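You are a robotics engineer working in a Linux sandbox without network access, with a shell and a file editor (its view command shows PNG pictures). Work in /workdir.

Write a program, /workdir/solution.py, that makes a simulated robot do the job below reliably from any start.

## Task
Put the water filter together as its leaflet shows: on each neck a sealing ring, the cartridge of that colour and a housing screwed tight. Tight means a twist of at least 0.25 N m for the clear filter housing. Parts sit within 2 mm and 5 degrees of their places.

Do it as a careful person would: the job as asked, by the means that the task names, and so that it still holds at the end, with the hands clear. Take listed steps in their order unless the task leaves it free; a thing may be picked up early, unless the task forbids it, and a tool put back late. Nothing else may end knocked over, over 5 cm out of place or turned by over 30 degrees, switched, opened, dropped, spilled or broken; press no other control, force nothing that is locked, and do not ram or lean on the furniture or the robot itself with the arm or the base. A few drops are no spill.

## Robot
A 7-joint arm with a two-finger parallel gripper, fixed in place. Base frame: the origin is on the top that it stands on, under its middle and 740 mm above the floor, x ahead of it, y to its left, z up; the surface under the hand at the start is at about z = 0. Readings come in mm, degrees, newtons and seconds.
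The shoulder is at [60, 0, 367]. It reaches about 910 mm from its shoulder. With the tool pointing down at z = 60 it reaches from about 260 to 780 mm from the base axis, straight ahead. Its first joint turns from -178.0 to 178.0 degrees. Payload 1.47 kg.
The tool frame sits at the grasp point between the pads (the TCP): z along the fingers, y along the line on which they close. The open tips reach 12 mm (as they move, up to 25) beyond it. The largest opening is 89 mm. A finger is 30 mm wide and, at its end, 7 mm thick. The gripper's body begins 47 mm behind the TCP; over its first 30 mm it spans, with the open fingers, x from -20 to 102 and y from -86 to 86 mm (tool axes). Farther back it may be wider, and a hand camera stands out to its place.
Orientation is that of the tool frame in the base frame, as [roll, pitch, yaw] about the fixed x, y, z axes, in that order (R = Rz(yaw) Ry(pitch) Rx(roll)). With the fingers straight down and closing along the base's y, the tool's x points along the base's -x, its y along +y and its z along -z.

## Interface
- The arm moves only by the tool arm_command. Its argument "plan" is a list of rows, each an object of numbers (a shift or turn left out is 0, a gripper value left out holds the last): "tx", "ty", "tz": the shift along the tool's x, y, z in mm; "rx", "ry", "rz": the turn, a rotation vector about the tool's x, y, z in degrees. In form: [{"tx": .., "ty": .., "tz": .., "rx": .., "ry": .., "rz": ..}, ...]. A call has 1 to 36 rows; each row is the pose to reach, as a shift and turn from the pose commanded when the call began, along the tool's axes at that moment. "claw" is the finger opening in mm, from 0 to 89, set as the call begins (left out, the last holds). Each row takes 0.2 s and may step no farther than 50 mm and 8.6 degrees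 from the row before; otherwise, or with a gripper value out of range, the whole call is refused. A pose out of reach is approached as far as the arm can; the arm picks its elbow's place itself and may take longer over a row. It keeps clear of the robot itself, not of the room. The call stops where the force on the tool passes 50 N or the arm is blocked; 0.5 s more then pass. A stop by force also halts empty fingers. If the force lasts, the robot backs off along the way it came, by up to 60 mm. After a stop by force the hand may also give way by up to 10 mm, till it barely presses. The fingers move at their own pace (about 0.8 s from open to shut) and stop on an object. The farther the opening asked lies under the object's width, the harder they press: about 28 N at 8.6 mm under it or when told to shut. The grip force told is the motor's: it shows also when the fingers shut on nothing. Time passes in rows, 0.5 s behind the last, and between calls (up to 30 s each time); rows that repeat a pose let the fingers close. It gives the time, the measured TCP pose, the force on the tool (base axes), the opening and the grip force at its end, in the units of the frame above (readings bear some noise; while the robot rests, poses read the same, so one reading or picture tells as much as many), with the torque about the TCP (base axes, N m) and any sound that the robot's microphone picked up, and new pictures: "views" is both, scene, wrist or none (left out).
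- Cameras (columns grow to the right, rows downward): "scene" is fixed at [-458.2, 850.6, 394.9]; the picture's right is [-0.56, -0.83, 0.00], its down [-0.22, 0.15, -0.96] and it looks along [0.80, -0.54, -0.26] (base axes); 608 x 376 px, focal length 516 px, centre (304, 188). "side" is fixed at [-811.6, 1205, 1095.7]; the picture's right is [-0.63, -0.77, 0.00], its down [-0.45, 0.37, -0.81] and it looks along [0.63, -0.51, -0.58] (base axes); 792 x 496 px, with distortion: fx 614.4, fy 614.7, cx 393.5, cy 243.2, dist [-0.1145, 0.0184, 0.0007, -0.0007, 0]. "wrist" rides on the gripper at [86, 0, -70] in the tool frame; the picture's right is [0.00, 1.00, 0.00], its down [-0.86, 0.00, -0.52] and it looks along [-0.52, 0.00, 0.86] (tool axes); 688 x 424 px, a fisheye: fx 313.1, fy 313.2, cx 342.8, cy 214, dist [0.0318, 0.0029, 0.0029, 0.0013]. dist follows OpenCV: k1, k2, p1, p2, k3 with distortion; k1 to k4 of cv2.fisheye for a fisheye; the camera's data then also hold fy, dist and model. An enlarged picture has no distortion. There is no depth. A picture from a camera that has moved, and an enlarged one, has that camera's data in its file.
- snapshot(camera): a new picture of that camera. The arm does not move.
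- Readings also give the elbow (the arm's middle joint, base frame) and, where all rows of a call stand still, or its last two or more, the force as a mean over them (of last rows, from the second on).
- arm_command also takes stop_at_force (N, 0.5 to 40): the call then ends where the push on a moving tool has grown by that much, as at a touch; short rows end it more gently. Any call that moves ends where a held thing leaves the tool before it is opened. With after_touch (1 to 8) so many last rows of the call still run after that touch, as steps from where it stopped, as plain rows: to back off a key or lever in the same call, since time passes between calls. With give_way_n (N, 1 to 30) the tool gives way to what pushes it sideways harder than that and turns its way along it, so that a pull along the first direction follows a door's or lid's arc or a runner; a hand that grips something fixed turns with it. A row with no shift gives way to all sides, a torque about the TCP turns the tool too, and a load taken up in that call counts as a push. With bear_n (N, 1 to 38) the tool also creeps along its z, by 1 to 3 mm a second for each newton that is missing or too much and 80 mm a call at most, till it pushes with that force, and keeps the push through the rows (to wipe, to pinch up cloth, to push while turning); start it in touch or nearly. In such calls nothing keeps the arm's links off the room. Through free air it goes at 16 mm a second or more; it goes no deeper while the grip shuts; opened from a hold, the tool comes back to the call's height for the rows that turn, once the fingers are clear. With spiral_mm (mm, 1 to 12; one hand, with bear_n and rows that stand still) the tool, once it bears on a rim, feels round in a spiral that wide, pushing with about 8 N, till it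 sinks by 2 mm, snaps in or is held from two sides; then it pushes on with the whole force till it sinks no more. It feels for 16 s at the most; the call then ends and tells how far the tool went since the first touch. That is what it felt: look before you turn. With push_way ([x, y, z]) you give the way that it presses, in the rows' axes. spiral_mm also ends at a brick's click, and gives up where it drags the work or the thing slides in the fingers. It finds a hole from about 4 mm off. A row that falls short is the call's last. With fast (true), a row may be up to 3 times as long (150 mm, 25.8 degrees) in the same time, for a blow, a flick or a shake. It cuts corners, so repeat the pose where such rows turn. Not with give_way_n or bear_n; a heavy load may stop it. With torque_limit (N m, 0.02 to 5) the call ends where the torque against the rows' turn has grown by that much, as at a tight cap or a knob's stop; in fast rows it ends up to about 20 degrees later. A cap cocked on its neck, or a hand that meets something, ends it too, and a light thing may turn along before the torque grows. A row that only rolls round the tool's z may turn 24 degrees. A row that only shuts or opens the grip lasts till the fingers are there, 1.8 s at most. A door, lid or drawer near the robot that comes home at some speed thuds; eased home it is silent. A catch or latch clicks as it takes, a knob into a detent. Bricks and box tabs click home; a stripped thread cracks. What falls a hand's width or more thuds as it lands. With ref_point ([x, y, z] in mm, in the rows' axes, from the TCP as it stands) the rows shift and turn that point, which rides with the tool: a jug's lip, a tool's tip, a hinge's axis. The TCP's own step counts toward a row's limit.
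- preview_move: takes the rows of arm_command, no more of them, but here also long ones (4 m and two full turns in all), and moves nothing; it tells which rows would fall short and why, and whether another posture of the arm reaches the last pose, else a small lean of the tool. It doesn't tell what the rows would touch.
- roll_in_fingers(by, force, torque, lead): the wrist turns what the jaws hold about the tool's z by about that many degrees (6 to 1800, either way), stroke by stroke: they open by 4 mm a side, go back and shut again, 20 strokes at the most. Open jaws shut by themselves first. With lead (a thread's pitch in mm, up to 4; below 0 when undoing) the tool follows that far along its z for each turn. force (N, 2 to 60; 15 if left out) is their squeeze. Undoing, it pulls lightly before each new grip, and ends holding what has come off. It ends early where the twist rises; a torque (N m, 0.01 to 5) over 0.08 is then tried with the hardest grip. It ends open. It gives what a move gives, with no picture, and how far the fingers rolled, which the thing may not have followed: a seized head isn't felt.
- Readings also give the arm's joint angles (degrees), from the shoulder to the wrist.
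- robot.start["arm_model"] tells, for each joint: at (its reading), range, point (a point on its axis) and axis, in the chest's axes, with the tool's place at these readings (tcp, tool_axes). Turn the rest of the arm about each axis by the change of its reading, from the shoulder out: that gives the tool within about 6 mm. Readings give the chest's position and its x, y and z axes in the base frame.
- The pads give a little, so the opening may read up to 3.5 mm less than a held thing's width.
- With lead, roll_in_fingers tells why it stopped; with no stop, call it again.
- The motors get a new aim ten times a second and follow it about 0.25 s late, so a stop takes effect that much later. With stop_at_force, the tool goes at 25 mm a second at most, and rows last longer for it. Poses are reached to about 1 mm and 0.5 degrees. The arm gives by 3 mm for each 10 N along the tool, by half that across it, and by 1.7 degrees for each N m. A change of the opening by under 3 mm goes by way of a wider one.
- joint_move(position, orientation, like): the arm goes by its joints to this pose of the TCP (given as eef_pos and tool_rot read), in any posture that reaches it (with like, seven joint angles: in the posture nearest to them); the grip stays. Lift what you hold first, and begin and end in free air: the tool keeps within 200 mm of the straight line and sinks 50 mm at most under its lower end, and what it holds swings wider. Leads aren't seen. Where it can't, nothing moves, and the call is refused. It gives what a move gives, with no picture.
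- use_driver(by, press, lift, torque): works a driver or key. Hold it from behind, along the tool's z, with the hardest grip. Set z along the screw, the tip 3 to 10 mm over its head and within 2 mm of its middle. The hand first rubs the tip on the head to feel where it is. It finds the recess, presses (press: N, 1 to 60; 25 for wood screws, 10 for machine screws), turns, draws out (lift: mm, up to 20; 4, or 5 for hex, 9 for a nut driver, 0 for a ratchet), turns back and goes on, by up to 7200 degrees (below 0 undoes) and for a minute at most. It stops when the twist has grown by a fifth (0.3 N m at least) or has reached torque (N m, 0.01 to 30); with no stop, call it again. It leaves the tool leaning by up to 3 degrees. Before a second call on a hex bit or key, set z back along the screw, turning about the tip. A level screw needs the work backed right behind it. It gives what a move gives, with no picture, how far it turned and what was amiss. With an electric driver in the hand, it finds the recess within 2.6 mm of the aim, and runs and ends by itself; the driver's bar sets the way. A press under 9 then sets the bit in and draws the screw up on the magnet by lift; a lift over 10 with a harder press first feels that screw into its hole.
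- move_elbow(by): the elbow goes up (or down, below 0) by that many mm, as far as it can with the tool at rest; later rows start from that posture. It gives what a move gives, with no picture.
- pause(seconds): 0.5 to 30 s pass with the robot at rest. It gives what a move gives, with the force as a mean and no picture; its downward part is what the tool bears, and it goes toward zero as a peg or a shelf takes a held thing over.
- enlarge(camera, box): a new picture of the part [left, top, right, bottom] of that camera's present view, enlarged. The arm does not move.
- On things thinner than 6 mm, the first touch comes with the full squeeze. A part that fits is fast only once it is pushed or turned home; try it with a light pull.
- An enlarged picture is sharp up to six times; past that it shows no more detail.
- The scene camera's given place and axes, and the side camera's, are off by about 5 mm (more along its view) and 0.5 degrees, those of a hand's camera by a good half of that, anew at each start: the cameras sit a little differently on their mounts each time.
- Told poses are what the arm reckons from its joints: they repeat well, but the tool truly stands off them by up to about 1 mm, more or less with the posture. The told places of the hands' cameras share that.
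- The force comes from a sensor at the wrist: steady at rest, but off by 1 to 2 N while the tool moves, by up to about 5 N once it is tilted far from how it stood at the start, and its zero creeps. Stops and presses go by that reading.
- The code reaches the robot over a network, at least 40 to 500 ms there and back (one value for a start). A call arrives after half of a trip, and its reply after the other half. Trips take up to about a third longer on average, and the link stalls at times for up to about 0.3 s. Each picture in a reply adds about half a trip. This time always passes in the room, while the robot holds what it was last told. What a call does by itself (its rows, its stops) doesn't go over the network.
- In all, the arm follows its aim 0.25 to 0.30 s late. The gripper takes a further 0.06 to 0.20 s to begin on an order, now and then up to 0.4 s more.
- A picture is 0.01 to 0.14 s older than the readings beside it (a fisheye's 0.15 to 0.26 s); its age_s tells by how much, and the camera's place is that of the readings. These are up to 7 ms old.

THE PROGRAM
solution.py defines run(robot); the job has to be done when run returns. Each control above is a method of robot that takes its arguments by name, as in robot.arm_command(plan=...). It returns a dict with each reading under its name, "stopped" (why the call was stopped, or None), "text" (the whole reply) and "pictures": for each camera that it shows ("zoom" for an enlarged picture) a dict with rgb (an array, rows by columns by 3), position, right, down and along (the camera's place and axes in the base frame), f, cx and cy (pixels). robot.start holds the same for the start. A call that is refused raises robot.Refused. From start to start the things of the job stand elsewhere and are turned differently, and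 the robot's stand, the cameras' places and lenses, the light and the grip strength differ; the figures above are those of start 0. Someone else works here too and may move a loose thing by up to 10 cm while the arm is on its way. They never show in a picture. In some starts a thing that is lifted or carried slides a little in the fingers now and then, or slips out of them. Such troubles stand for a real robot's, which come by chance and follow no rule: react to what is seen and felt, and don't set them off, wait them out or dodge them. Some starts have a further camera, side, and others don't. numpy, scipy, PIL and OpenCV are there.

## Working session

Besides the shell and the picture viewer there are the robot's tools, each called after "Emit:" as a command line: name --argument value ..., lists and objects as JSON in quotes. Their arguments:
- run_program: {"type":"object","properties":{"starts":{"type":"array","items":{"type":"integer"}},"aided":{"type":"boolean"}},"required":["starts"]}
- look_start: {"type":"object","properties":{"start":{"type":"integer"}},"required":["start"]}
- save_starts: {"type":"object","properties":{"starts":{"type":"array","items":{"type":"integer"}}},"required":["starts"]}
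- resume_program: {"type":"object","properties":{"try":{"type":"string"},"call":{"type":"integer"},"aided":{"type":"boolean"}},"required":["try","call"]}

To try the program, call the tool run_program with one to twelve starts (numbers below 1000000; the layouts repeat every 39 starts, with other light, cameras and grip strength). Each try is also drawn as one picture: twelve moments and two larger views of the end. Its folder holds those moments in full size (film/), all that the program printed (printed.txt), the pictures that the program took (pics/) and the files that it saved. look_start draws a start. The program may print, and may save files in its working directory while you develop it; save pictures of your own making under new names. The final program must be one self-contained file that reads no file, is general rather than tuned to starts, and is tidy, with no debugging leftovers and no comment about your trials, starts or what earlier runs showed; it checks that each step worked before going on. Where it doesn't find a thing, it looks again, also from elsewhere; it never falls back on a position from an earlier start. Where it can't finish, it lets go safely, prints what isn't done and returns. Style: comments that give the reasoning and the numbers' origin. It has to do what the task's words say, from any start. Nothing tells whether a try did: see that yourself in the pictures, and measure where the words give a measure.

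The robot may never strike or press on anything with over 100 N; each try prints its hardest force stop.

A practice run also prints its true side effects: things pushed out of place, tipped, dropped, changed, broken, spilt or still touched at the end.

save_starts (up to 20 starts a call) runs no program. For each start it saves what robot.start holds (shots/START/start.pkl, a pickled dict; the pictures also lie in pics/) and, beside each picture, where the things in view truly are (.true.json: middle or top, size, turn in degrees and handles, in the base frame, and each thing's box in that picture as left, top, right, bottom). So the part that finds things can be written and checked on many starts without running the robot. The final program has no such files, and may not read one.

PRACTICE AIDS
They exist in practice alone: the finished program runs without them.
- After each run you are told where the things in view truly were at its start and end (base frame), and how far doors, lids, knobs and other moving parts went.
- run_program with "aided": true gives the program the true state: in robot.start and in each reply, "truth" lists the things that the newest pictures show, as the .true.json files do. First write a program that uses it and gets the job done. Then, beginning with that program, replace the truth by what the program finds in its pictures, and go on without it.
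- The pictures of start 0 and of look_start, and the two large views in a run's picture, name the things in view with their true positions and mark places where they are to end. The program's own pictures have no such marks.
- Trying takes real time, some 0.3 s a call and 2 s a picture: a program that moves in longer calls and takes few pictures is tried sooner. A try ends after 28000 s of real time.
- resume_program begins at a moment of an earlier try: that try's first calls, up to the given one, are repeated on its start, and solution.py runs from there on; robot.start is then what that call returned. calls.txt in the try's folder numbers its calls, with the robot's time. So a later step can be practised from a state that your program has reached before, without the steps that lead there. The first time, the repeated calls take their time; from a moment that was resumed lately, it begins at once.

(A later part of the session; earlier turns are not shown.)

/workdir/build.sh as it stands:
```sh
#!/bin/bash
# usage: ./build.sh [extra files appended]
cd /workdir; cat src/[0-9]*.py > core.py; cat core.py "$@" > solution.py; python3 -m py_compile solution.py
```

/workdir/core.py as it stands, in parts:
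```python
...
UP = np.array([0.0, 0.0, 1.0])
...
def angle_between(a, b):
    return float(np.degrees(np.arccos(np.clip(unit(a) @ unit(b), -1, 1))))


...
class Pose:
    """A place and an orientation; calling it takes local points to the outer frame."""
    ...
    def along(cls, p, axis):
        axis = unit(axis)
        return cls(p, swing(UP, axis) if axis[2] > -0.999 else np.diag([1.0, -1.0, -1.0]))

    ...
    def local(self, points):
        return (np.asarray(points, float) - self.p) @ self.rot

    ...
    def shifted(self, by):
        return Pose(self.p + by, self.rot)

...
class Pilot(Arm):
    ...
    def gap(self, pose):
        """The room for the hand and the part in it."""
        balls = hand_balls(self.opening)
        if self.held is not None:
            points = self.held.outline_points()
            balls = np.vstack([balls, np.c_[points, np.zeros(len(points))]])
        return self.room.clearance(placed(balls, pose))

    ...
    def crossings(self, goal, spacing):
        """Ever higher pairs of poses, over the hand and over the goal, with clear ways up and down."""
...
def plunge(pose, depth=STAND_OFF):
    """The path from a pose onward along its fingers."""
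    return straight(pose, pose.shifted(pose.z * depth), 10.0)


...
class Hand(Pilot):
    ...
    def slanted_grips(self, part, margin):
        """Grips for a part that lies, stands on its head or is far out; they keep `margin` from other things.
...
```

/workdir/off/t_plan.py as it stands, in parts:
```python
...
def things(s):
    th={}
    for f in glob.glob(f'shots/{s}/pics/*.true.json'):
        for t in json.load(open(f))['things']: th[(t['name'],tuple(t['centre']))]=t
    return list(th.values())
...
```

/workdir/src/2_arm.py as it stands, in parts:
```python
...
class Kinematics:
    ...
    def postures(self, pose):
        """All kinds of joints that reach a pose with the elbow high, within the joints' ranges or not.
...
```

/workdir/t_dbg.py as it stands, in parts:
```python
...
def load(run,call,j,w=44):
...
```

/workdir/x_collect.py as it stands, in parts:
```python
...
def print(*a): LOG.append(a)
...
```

```bash
cd /workdir; export OMP_NUM_THREADS=1 OPENBLAS_NUM_THREADS=1; ./build.sh; ls runs/032_start59/*.pkl; grep find_leaflet runs/032_start59/log.txt; grep -h -A1 '"filter leaflet"' shots/20/pics/*.true.json | head -3; python3 - <<'EOF'
from t_dbg import *
print([t for t in things(20) if 'leaflet' in t['name'] or 'white' in t['name']])
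for call,pose in ((134,Pose.along((67,-473.9,16.7),(6,-57,1))),(179,Pose.along((66.4,-474.1,15.8),(5,-57,0)))):
    job=load('032_start59',call,[-86,10,-3,143,1,17,-1]); room=job.room
    p=[q for q in room.loose if q.kind=='white'][0]; p.pose=pose
    print(room.leaflet.p,room.leaflet.yaw,'local',room.leaflet.local(p.pose.p),'board',room.board.local(p.pose.p))
    for m in (6.5,2.0,-2):
        g=list(job.slanted_grips(p,m)); ok=[x for x in g if next(job.postures(x.shifted(-x.z*50),plunge(x.shifted(-x.z*50))),None) is not None]
        print(m,len(g),len(ok),[(round(angle_between(x.z,-UP)),round(job.gap(x.shifted(-x.z*50))),len(list(job.crossings(x.shifted(-x.z*50),40)))) for x in ok[:8]])
EOF
```

```text
runs/032_start59/state_043.pkl
runs/032_start59/state_068.pkl
runs/032_start59/state_089.pkl
runs/032_start59/state_134.pkl
runs/032_start59/state_179.pkl
runs/032_start59/state_249.pkl
runs/032_start59/state_270.pkl
runs/032_start59/state_291.pkl
runs/032_start59/state_341.pkl
runs/032_start59/state_395.pkl
  34    36   59  find_leaflet  -> P[ 291.5 -463.7    0. ]/y-179.5/l0
 170   244  398  find_leaflet  -> P[ 290.4 -460.6    0. ]/y-179.3/l0
{"time_s": 0.0, "things": [{"name": "red sealing ring", "centre": [530.0, -184.0, 22.0], "size": [53.0, 53.0, 4.0], "yaw": 0.0, "tilt": 0, "foot_top_z": [20.0, 24.0], "box": [258, 264, 281, 278]}, {"name": "white filter cartridge", "centre": [66.0, -474.0, 16.0], "size": [32.0, 32.0, 80.0], "yaw": 5.0, "tilt": 90, "foot_top_z": [-5.0, 37.0], "box": [266, 179, 282, 189]}, {"name": "red sealing ring", "centre": [530.0, -279.0, 22.0], "size": [53.0, 53.0, 4.0], "yaw": 0.0, "tilt": 0, "foot_top_z": [20.0, 24.0], "box": [224, 255, 247, 268]}, {"name": "black filter cartridge", "centre": [124.0, -411.0, 52.0], "size": [32.0, 32.0, 80.0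], "yaw": 123.0, "tilt": 0, "foot_top_z": [12.0, 92.0], "box": [270, 170, 281, 197]}, {"name": "red sealing ring", "centre": [530.0, -374.0, 22.0], "size": [53.0, 53.0, 4.0], "yaw": 0.0, "tilt": 0, "foot_top_z": [20.0, 24.0], "box": [193, 246, 215, 258]}, {"name": "orange filter cartridge", "centre": [231.0, -326.0, 52.0], "size": [32.0, 32.0, 80.0], "yaw": -75.0, "tilt": 0, "foot_top_z": [12.0, 92.0], "box": [276, 186, 288, 216]}, {"name": "clear filter housing", "centre": [558.0, -101.0, 51.0], "size": [51.0, 51.0, 102.0], "yaw": 120.0, "tilt": 0, "foot_top_z": [0.0, 102.0], "box": [283, 252, 307, 302]}, {"name": "clear filter housing", "centre": [429.0, -373.0, 63.0], "size": [51.0, 51.0, 102.0], "yaw": 0.0, "tilt": 0, "foot_top_z": [12.0, 114.0], "box": [217, 202, 239, 243]}, {"name": "clear filter housing", "centre": [615.0, -193.0, 63.0], "size": [51.0, 51.0, 102.0], "yaw": 5.0, "tilt": 0, "foot_top_z": [12.0, 114.0], "box": [232, 249, 258, 299]}, {"name": "filter base", "centre": [300.0, -213.0, 79.0], "size": [351.0, 92.0, 135.0], "yaw": 180.0, "tilt": 0, "foot_top_z": [12.0, 147.0], "box": [261, 167, 339, 260]}, {"name": "green parts board", "centre": [315.0, -279.0, 10.0], "size": [740.0, 300.0, 20.0], "yaw": 180.0, "tilt": 0, "foot_top_z": [0.0, 20.0], "box": [144, 176, 375, 322]}, {"name": "filter leaflet", "centre": [292.0, -554.0, 133.0], "size": [420.0, 193.0, 265.0], "yaw": -180.0, "tilt": 0, "foot_top_z": [0.0, 265.0], "box": [130, 107, 271, 247]}]}
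--
{"time_s": 0.0, "things": [{"name": "red sealing ring", "centre": [530.0, -184.0, 22.0], "size": [53.0, 53.0, 4.0], "yaw": 0.0, "tilt": 0, "foot_top_z": [20.0, 24.0], "box": [364, 350, 400, 380]}, {"name": "white filter cartridge", "centre": [66.0, -474.0, 16.0], "size": [32.0, 32.0, 80.0], "yaw": 5.0, "tilt": 90, "foot_top_z": [-5.0, 37.0], "box": [164, 206, 192, 225]}, {"name": "red sealing ring", "centre": [530.0, -279.0, 22.0], "size": [53.0, 53.0, 4.0], "yaw": 0.0, "tilt": 0, "foot_top_z": [20.0, 24.0], "box": [300, 364, 338, 396]}, {"name": "black filter cartridge", "centre": [124.0, -411.0, 52.0], "size": [32.0, 32.0, 80.0], "yaw": 123.0, "tilt": 0, "foot_top_z": [12.0, 92.0], "box": [188, 193, 213, 237]}, {"name": "red sealing ring", "centre": [530.0, -374.0, 22.0], "size": [53.0, 53.0, 4.0], "yaw": 0.0, "tilt": 0, "foot_top_z": [20.0, 24.0], "box": [233, 379, 273, 413]}, {"name": "orange filter cartridge", "centre": [231.0, -326.0, 52.0], "size": [32.0, 32.0, 80.0], "yaw": -75.0, "tilt": 0, "foot_top_z": [12.0, 92.0], "box": [241, 218, 266, 265]}, {"name": "clear filter housing", "centre": [558.0, -101.0, 51.0], "size": [51.0, 51.0, 102.0], "yaw": 120.0, "tilt": 0, "foot_top_z": [0.0, 102.0], "box": [423, 319, 462, 389]}, {"name": "clear filter housing", "centre": [429.0, -373.0, 63.0], "size": [51.0, 51.0, 102.0], "yaw": 0.0, "tilt": 0, "foot_top_z": [12.0, 114.0], "box": [218, 292, 263, 360]}, {"name": "clear filter housing", "centre": [615.0, -193.0, 63.0], "size": [51.0, 51.0, 102.0], "yaw": 5.0, "tilt": 0, "foot_top_z": [12.0, 114.0], "box": [373, 359, 414, 434]}, {"name": "filter base", "centre": [300.0, -213.0, 79.0], "size": [351.0, 92.0, 135.0], "yaw": 180.0, "tilt": 0, "foot_top_z": [12.0, 147.0], "box": [287, 162, 378, 343]}, {"name": "green parts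 board", "centre": [315.0, -279.0, 10.0], "size": [740.0, 300.0, 20.0], "yaw": 180.0, "tilt": 0, "foot_top_z": [0.0, 20.0], "box": [192, 160, 455, 510]}, {"name": "filter leaflet", "centre": [292.0, -554.0, 133.0], "size": [420.0, 193.0, 265.0], "yaw": -180.0, "tilt": 0, "foot_top_z": [0.0, 265.0], "box": [14, 117, 195, 437]}]}
[{'name': 'white filter cartridge', 'centre': [66.0, -474.0, 16.0], 'size': [32.0, 32.0, 80.0], 'yaw': 5.0, 'tilt': 90, 'foot_top_z': [-5.0, 37.0], 'box': [266, 179, 282, 189]}, {'name': 'filter leaflet', 'centre': [292.0, -554.0, 133.0], 'size': [420.0, 193.0, 265.0], 'yaw': -180.0, 'tilt': 0, 'foot_top_z': [0.0, 265.0], 'box': [130, 107, 271, 247]}]
[ 291. -464.    0.] -179.51648247190454 local [225.   8.  17.] board [250. 192.  17.]
6.5 0 0 []
2.0 0 0 []
-2 9 9 [(10, 22, 7), (10, 12, 7), (15, 12, 7), (19, 23, 7), (19, 23, 7), (20, 23, 7), (20, 23, 7), (23, 13, 7)]
[ 290. -461.    0.] -179.30181430842 local [224.  11.  16.] board [251. 196.  16.]
6.5 3 3 [(16, 23, 7), (20, 35, 7), (20, 35, 7)]
2.0 3 3 [(16, 23, 7), (20, 35, 7), (20, 35, 7)]
-2 6 6 [(10, 29, 7), (10, 14, 7), (16, 23, 7), (16, 8, 7), (20, 35, 7), (20, 35, 7)]
```

View /workdir/runs/032_start59/film.png

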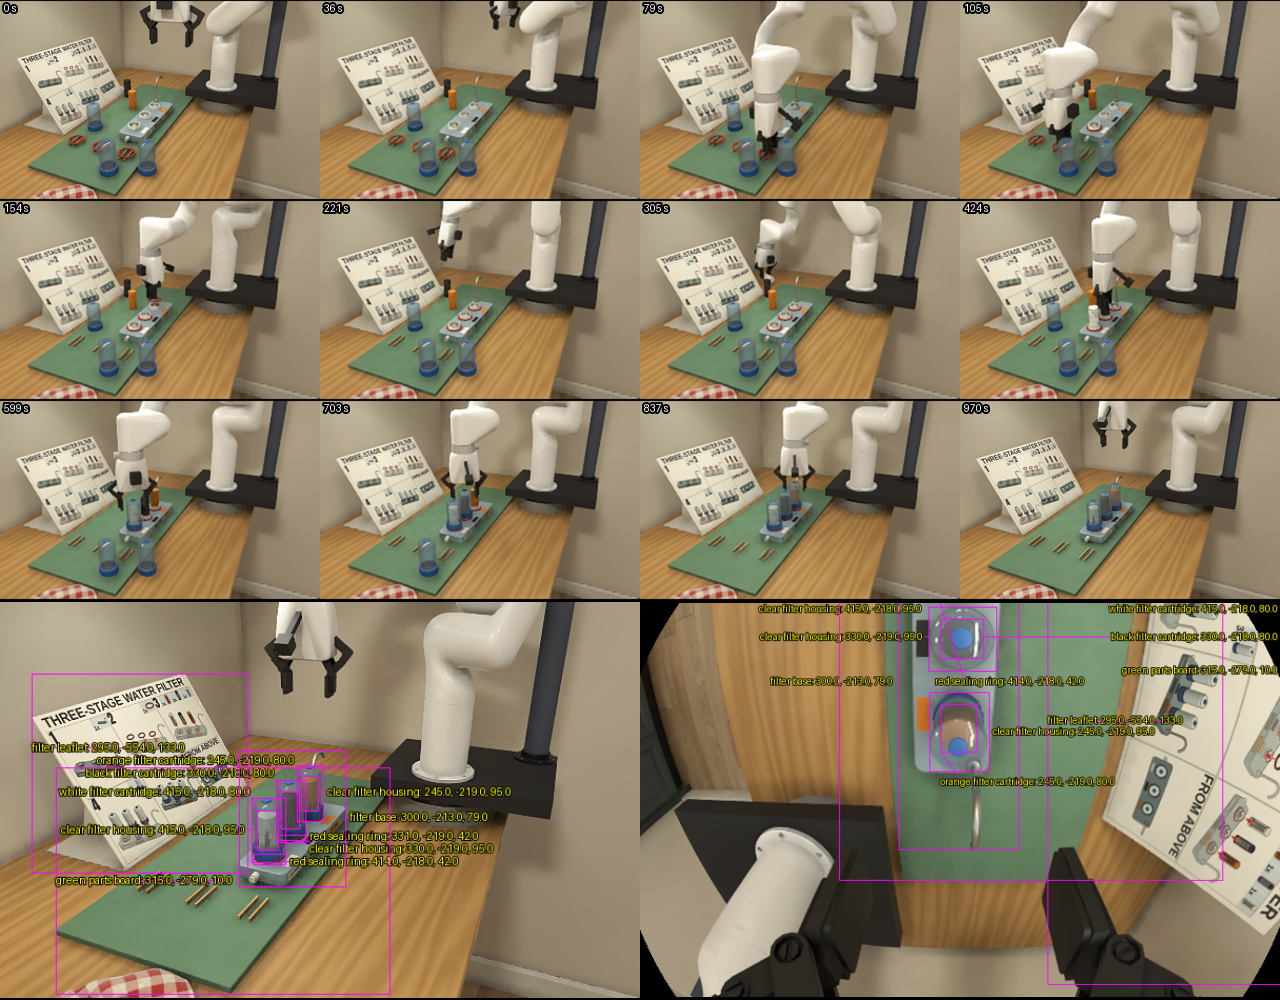

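```bash
cd /workdir && ls && wc -l src/* && cat build.sh
```

```text
__pycache__
build.sh
cal0.npy
core.py
dev.py
dev_log.py
ds.py
e1.py
e10.py
e11.py
e2.py
e3.py
e4.py
e5.py
e6.py
e7.py
e8.py
e9.py
ed.py
fit1.py
head.py
m.png
m1.png
m_cart.png
m_housing.png
m_ring.png
meas.py
meas2.py
mont.py
o1.txt
o13.txt
o2.txt
o5.txt
off
p1.txt
p2.txt
pics
probe.py
prof.out
res.py
resume.sh
runs
shots
show.py
solution.py
src
src_018
src_026
src_032
src_034
src_037
start0
t_base.py
t_board.py
t_bore.py
t_col.py
t_col2.py
t_dbg.py
t_dim.py
t_find.py
t_h.py
t_ik.py
t_man.py
t_man2.py
t_mast.py
t_ov.py
t_part.py
t_plan.py
t_plate.py
t_plate2.py
t_post.py
t_ref.py
t_sv.py
t_v.py
t_x.py
tab.py
x_collect.py
x_jm.py
x_look.py
x_model.py
x_null.py
x_roll.py
x_set.py
   180 src/1_common.py
   290 src/2_arm.py
   101 src/3_room.py
   113 src/4_sight.py
   259 src/5_find.py
   236 src/6_measure.py
   246 src/7_pilot.py
   296 src/8_hand.py
   358 src/9_job.py
  2079 total
#!/bin/bash
# usage: ./build.sh [extra files appended]
cd /workdir; cat src/[0-9]*.py > core.py; cat core.py "$@" > solution.py; python3 -m py_compile solution.py
```

```bash
cd /workdir && cat src/8_hand.py
```

```text
# ---------------------------------------------------------------- taking up and putting down

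# The hand comes and goes along its fingers, from this far back; the tips are then clear of the part.
STAND_OFF = 50.0
# A ring squashes when gripped across, so its wall is pinched, this far from its middle.
RING_GRIP = 21.3
# Of an outline that truly is where it is fitted, 0.8 and more lies on edges.
GOOD_FIT = 0.6


def grip_across(part, angle, roll, along, beyond):
    """The tool's pose for a grip across a cartridge or housing.

    The hand stands `angle` off the part's upper end and is rolled about its axis; the tips
    reach `beyond` the axis, at `along` from the part's middle.
    """
    axis = part.pose.z
    toward = UP if abs(axis[2]) < 0.7 else AXIS - part.pose.p
    side = turn(axis * roll) @ unit(toward - axis * (toward @ axis)) * (-1 if angle < 0 else 1)
    cos, sin, _ = heading(angle)
    back, x = cos * axis + sin * side, sin * axis - cos * side
    place = part.pose((0, 0, along)) + back * (tip_depth(GRIP_WIDTH[part.kind]) - beyond)
    return Pose(place, np.c_[x, np.cross(x, back), -back])


def plunge(pose, depth=STAND_OFF):
    """The path from a pose onward along its fingers."""
    return straight(pose, pose.shifted(pose.z * depth), 10.0)


def angle_in_hand(held):
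    return float(np.degrees(np.arctan2(held.pose.z[0], -held.pose.z[2])))


class Hand(Pilot):
    """Measures loose parts, takes them up, stands them upright and sets them down."""

    def examine(self, part):
        """Measures a part on two close-ups from different sides, and finds out which end is its upper one."""
        for _ in range(2):
            if part.kind in COLOURS and abs(part.pose.z[2]) < 0.7:
                # A lying cartridge is seen from both ends, as flat as may be, to see its bore.
                sides, leans = bearing(part.pose.z) + np.array([0, 180]), (-20, -5, 10, 25, 40)
            else:
                sides, leans = bearing(part.pose.p - AXIS) + np.array([-50, 50]), (0, 15, -15, 30, -30, 45)
            sides = sorted(sides, key=lambda side: abs(wrap(side - self.pose.yaw)))
            views = [self.close_up(part.outline_points(), 25.0) for side in sides if self.face(part.pose.p, 210, side, leans)]
            if not views:
                raise Trouble("the camera can't get to the %s" % name_of(part.kind))
            seen, quality = measure_part(views, part, self.room.parts(part), self.room)
            shift = np.linalg.norm(seen.pose.p - part.pose.p)
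            if quality < GOOD_FIT and shift < 15:
                break
            part.pose = seen.pose
            if shift < 15:
                if upside_down(views, part):
                    part.pose = Pose.along(part.pose.p, -part.pose.z)
                return
        raise Trouble("the %s is not where it was seen" % name_of(part.kind))

    def twist_change(self, pose):
        return abs(lean_and_twist(pose)[1] - lean_and_twist(self.pose)[1])

    def hand_gap(self, pose, part, over_support=5.0):
        """The hand's least gap to other things on its way into a grip; supports may come `over_support` nearer."""
        opened, shut = hand_balls(CLEAR_WIDTH[part.kind]), hand_balls(GRIP_WIDTH[part.kind])
        balls = [placed(shut, pose)] + [placed(opened, pose.shifted(-pose.z * back)) for back in (0, STAND_OFF / 2, STAND_OFF)]
        return self.room.clearance(np.vstack(balls), but=part, over_support=over_support)

    def ring_grips(self, ring):
        """Grips on a ring's wall, the tips level with its underside; best where they land on both rails."""
        found = []
        for axis, side, hand in itertools.product([ring.pose.z, UP] if ring.tilt > 5 else [UP], range(0, 360, 15), (-90, 90)):
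            outward = swing(UP, ring.pose.z) @ heading(side)
            place = ring.end(-1) + outward * RING_GRIP + axis * tip_depth(CLEAR_WIDTH["ring"])
            pose = Pose(place, swing(UP, axis) @ tool_down(side + hand))
            gap = self.hand_gap(pose, ring)
            if gap > 0:
                off_rails = abs(outward @ self.room.board.rot[:, 1])
                found.append((10 * max(0.0, 4 - gap) + 10 * off_rails + 0.02 * self.twist_change(pose) + cramped(pose), pose))
        return [pose for _, pose in sorted(found, key=lambda item: item[0])]

    def straight_grips(self, part):
        """Grips from above with the part's axis along the fingers, as it is needed on a neck."""
        if part.kind == "ring":
            return self.ring_grips(part)
        if part.tilt > 35:
            return []
        # The pads lie on a cartridge's top 33 mm, and on a housing's tube just under its dome.
        along = part.length / 2 - (21.0 if part.kind == "housing" else 17.0)
        gaps = {roll: self.hand_gap(grip_across(part, 0, roll, along, 16.0), part) for roll in range(0, 360, 15)}
        grips = {roll: grip_across(part, 0, roll, along, 16.0) for roll, gap in gaps.items() if gap > 6.5}
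        return [grips[roll] for roll in sorted(grips, key=lambda r: 0.05 * self.twist_change(grips[r]) - min(gaps[r], 20))]

    def slanted_grips(self, part, margin):
        """Grips for a part that lies, stands on its head or is far out; they keep `margin` from other things.

        Up to 70 degrees off its upper end it can be stood up at once, with the hand leaning
        that much; from the other grips it is first laid down nearer by and the right way round.
        """
        if part.kind == "ring":
            return
        choices = []
        for size, sign, roll in itertools.product((15, 25, 35, 45, 55, 65, 78, 90, 105, 120, 135, 145), (-1, 1), range(0, 360, 10)):
            pose = grip_across(part, sign * size, roll, 0.0, 0.0)
            lean, later = angle_between(pose.z, -UP), size if size < 70 else abs(size - 90)
            # Where the middle is hemmed in or out of reach, an end will do.
            shares = (0.18, 0.0, 0.38) if size < 70 else (0.0, -0.15, -0.36, 0.36)
            if lean < 60:
                cost = max(lean, later) + 60 * abs(pose.rot[2, 1]) + 200 * (size > 70)
                choices += [(cost + 12 * rank, sign * size, roll, share) for rank, share in enumerate(shares)]
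        for _, angle, roll, share in sorted(choices):
            for beyond in (14.0, 10.0, 7.0, 5.0):
                pose = grip_across(part, angle, roll, share * part.length, beyond)
                palm, radii = pose(PALM_BALLS[:, :3]), PALM_BALLS[:, 3]
                # When the part is stood up, the hand must not reach down to the table.
                stands = abs(angle) > 70 or ((palm - part.end(-1)) @ part.pose.z - radii).min() > 8
                if stands and (part_distance(palm, part) - radii).min() > 4 and self.hand_gap(pose, part, margin - 1.5) > margin:
                    yield pose
                    break

    def take(self, part, grips):
        """Takes a part by the first grip that the arm can get to; False if there is none."""
        kind = part.kind
        self.open_to(CLEAR_WIDTH[kind])
        above = self.travel((grip.shifted(-grip.z * STAND_OFF) for grip in grips), plunge)
        if above is None:
            return False
        # One last look: the part may have been moved meanwhile.
        seen, quality = fit_part([self.close_up(part.outline_points())], part, self.room.parts(part), (3, 3, 0.3, 0.3, 0.3, 1))
        if quality < GOOD_FIT - 0.1:
            raise Trouble("the %s is no longer where it was" % name_of(kind))
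        above, part.pose = above.shifted(seen.pose.p - part.pose.p), seen.pose
        self.go(above)
        # A ring is only 4 mm high, so the tips feel for what it lies on.
        grip = above.shifted(above.z * (STAND_OFF + (1.0 if kind == "ring" else 0.0)))
        if self.feel(grip, 3.0 if kind == "ring" else 5.0):
            if np.linalg.norm(grip.p - self.pose.p) > 4.0:
                raise Trouble("the fingers met something on the way to the %s" % name_of(kind))
            self.go(self.aim.shifted(-grip.z * 0.3))
        self.claw(0.0)
        if abs(self.opening - GRIP_WIDTH[kind]) > 4.0:
            self.claw(CLEAR_WIDTH[kind])
            raise Trouble("the fingers missed the %s" % name_of(kind))
        self.room.loose.remove(part)
        self.held = part.moved(self.pose.inverse())
        # Closing has drawn the part between the pads and laid it flat against them.
        x, y, z = self.held.pose.p
        middle = (0.0, np.sign(y) * RING_GRIP, tip_depth(GRIP_WIDTH[kind]) - 2) if kind == "ring" else (x, 0.0, z)
        self.held.pose = Pose.along(middle, self.held.pose.z * (1, 0, 1))
        # A part that is caught on a neck would take the loose base along, so it is tried with a light pull.
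        if self.room.floor(part.pose.p)[0] == DECK and self.feel(self.aim.shifted(UP * 12), 8.0):
            self.go(grip)
            self.release()
            raise Trouble("the %s is caught on the base" % name_of(kind))
        return True

    def fetch(self, part):
        """Takes a measured part from above; one that can't be taken well so is first stood up on a free spot."""
        for _ in range(4):
            if self.take(part, self.straight_grips(part)):
                # A leaning ring may be caught by a corner of the pads only. It then reads thinner, and would turn between them.
                if self.opening > GRIP_WIDTH[part.kind] - 2.5:
                    return
            elif not any(self.take(part, self.slanted_grips(part, margin)) for margin in (6.5, 2.0)):
                raise Trouble("there is no way to grip the %s" % name_of(part.kind))
            part = self.set_down()
            self.examine(part)
        raise Trouble("the %s won't stand upright" % name_of(part.kind))

    def measure_held(self, view):
        """Finds the held part in a close-up. It can slide along the pads and turn between them, little else."""
        tool = self.pose
        expected = self.held.moved(tool)
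        best = expected, 0.0
        for slide, angle in itertools.product((0, 8, -8, 16), (0, 10, -10, 20, -20)):
            start = self.held.moved(tool @ Pose((0, 0, slide)) @ Pose(UP * 10, turn((0, angle, 0))) @ Pose(-UP * 10))
            best = max(best, fit_part([view], start, (), (4, 0.5, 4, 1, 6, 1), tool.rot), key=lambda fit: fit[1])
            if best[1] > 0.75:
                break
        if best[1] < GOOD_FIT - 0.1:
            raise Trouble("the %s has shifted in the fingers" % name_of(self.held.kind))
        self.held = best[0].moved(tool.inverse())

    def carrying(self, middle, axis, rot):
        """The tool's pose, turned little from `rot`, that gives the held part this middle and axis."""
        rot = swing(rot @ self.held.pose.z, axis) @ rot
        return Pose(middle - rot @ self.held.pose.p, rot)

    def free_spots(self):
        """Even places with room for the hand all round, in easy reach; the nearest first."""
        room = self.room
        spots = table_points(room.board, 20.0, [0.0])
        spots[:, 2] = room.floor(spots)
        reach = np.hypot(*(spots - AXIS)[:, :2].T)
        keep = (reach > 350) & (reach < 560) & (spots[:, 2] < DECK)
        keep &= (np.abs(room.board.local(spots)[:, :2]) < TABLE_HALF - 130).all(1)
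        for around in np.vstack([circle(12) * 30, circle(20) * 55]):
            keep &= (room.floor(spots + around) == spots[:, 2]) & (room.support_distance(spots + around + UP * 15) > 14)
        gaps = np.min([room.fixture_distance(spots + UP * 40)] + [part_distance(spots + UP * 40, part) for part in room.parts()], 0)
        costs = np.linalg.norm(spots - self.pose.p, axis=1) + 5 * np.maximum(0, 110 - gaps)
        picked = []
        for spot in spots[keep & (gaps > 60)][np.argsort(costs[keep & (gaps > 60)])]:
            if all(flat_distance(spot, other) > 50 for other in picked):
                picked.append(spot)
        return picked

    def hovering(self, spot, upright, rot):
        """The tool's pose, turned little from `rot`, that holds the part upright or lying, 20 mm over a spot."""
        if self.held.kind == "ring":
            # A ring falls flat by itself, so the hand need not lean.
            depth = max(tip_depth(self.opening), self.held.outline_points()[:, 2].max())
            return Pose(spot + UP * (depth + 20) - rot @ self.held.pose.p * (1, 1, 0), rot)
        height, axis = (self.held.length / 2, UP) if upright else (self.held.radius, unit(rot @ self.held.pose.z * (1, 1, 0)))
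        return self.carrying(spot + UP * (height + 20), axis, rot)

    def landing_gap(self, pose):
        """The opened hand's room 20 mm under a pose; it may come 17 mm nearer to the table than to other things."""
        return self.room.clearance(placed(hand_balls(CLEAR_WIDTH[self.held.kind]), pose.shifted(-UP * 20)), over_support=17.0)

    def can_stand_up(self, part):
        """Whether the hand could take a lying part from its upper end's side, so as to stand it up."""
        grips = (grip_across(part, angle, 0, 0.18 * part.length, 7.0) for angle in (45, -45, 55))
        return any(self.hand_gap(grip, part) > 6.5 and self.room.fixture_distance(grip(PALM_BALLS[:, :3])).min() > 60
                   and next(self.postures(grip, plunge(grip, -STAND_OFF)), None) is not None for grip in grips)

    def setting_poses(self, upright):
        angle = 0.0 if self.held.kind == "ring" else angle_in_hand(self.held)
        lean = angle if upright else angle - np.copysign(90, angle)
        for spot in self.free_spots():
            poses = [self.hovering(spot, upright, tool_down(side, lean)) for side in range(0, 360, 15)]
            # The fingers had best point away from the robot, now or in the grip that is to stand the part up.
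            inward = heading(bearing(AXIS - spot))
            poses.sort(key=lambda pose: 0.005 * self.twist_change(pose) + (pose.z if upright else -pose.rot @ self.held.pose.z) @ inward)
            for pose in poses[:16]:
                if self.landing_gap(pose) > 15 and (upright or self.can_stand_up(self.held.moved(pose.shifted(-UP * 20)))):
                    yield pose

    def set_down(self):
        """Sets the held part on a free spot, upright if its grip allows, and gives it back as a loose part."""
        def work(pose):
            return [pose.shifted(-UP * 20)] + plunge(pose.shifted(-UP * 20), -STAND_OFF)

        size = 0.0 if self.held.kind == "ring" else abs(angle_in_hand(self.held))
        for upright in [True] * (size < 72) + [False] * (size > 30):
            above = self.travel(self.setting_poses(upright), work)
            if above is not None:
                middle = above(self.held.pose.p)
                self.measure_held(self.close_up(self.held.moved(self.pose).outline_points(), 20.0))
                better = self.hovering(np.r_[middle[:2], self.room.floor(middle)], upright, self.aim.rot)
                if self.landing_gap(better) > 10:
                    self.try_rows(straight(self.aim, better, 15.0), work(better))
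                return self.put_down()
        raise Trouble("there is no free spot for the %s" % name_of(self.held.kind))

    def put_down(self):
        """Lowers the held part till it touches, lets go and draws back."""
        points = self.held.moved(self.pose).outline_points()
        self.feel(self.aim.shifted(-UP * ((points[:, 2] - self.room.floor(points)).min() + 5)), 3.0)
        return self.release()

    def release(self):
        part = self.held.moved(self.pose)
        self.claw(CLEAR_WIDTH[part.kind])
        self.room.loose.append(part)
        self.withdraw()
        return part

    def withdraw(self):
        """Draws the hand back along its fingers, which must not be shut on anything.

        Where the robot's own body or a joint's end bars that, the hand rolls a little and swerves outward.
        """
        self.rejoin()
        if self.reply["grasp_force"] > 2 and self.opening > 3:
            self.claw(min(89.0, self.opening + 14))
        plain, gap = plunge(self.aim, -STAND_OFF), min(3.0, self.gap(self.aim) - 2)
        outward, escapes = heading(bearing(self.aim.p - AXIS)), []
        for swerve, roll in itertools.product((0, 8, 20, 50), (0, 20, -20, 45, -45)):
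            rolled = self.aim @ Pose(rot=turn(UP * roll))
            escapes.append(straight(self.aim, rolled, 10.0) + straight(rolled, rolled.shifted(outward * swerve - rolled.z * STAND_OFF), 10.0))
        paths = itertools.chain([plain], (path for path in escapes[1:] if all(self.gap(pose) > gap for pose in path)))
        self.follow(next(filter(self.can_follow, paths), plain))

    def let_go(self):
        """After a trouble: sets down what the hand holds, on a free spot or else right there, and draws back."""
        for way in (self.set_down, self.put_down):
            if self.held is not None:
                with suppress(Trouble, self.robot.Refused):
                    way()
                    return
        if self.aim.p[2] < CEILING - STAND_OFF:
            with suppress(Trouble, self.robot.Refused):
                self.withdraw()
```

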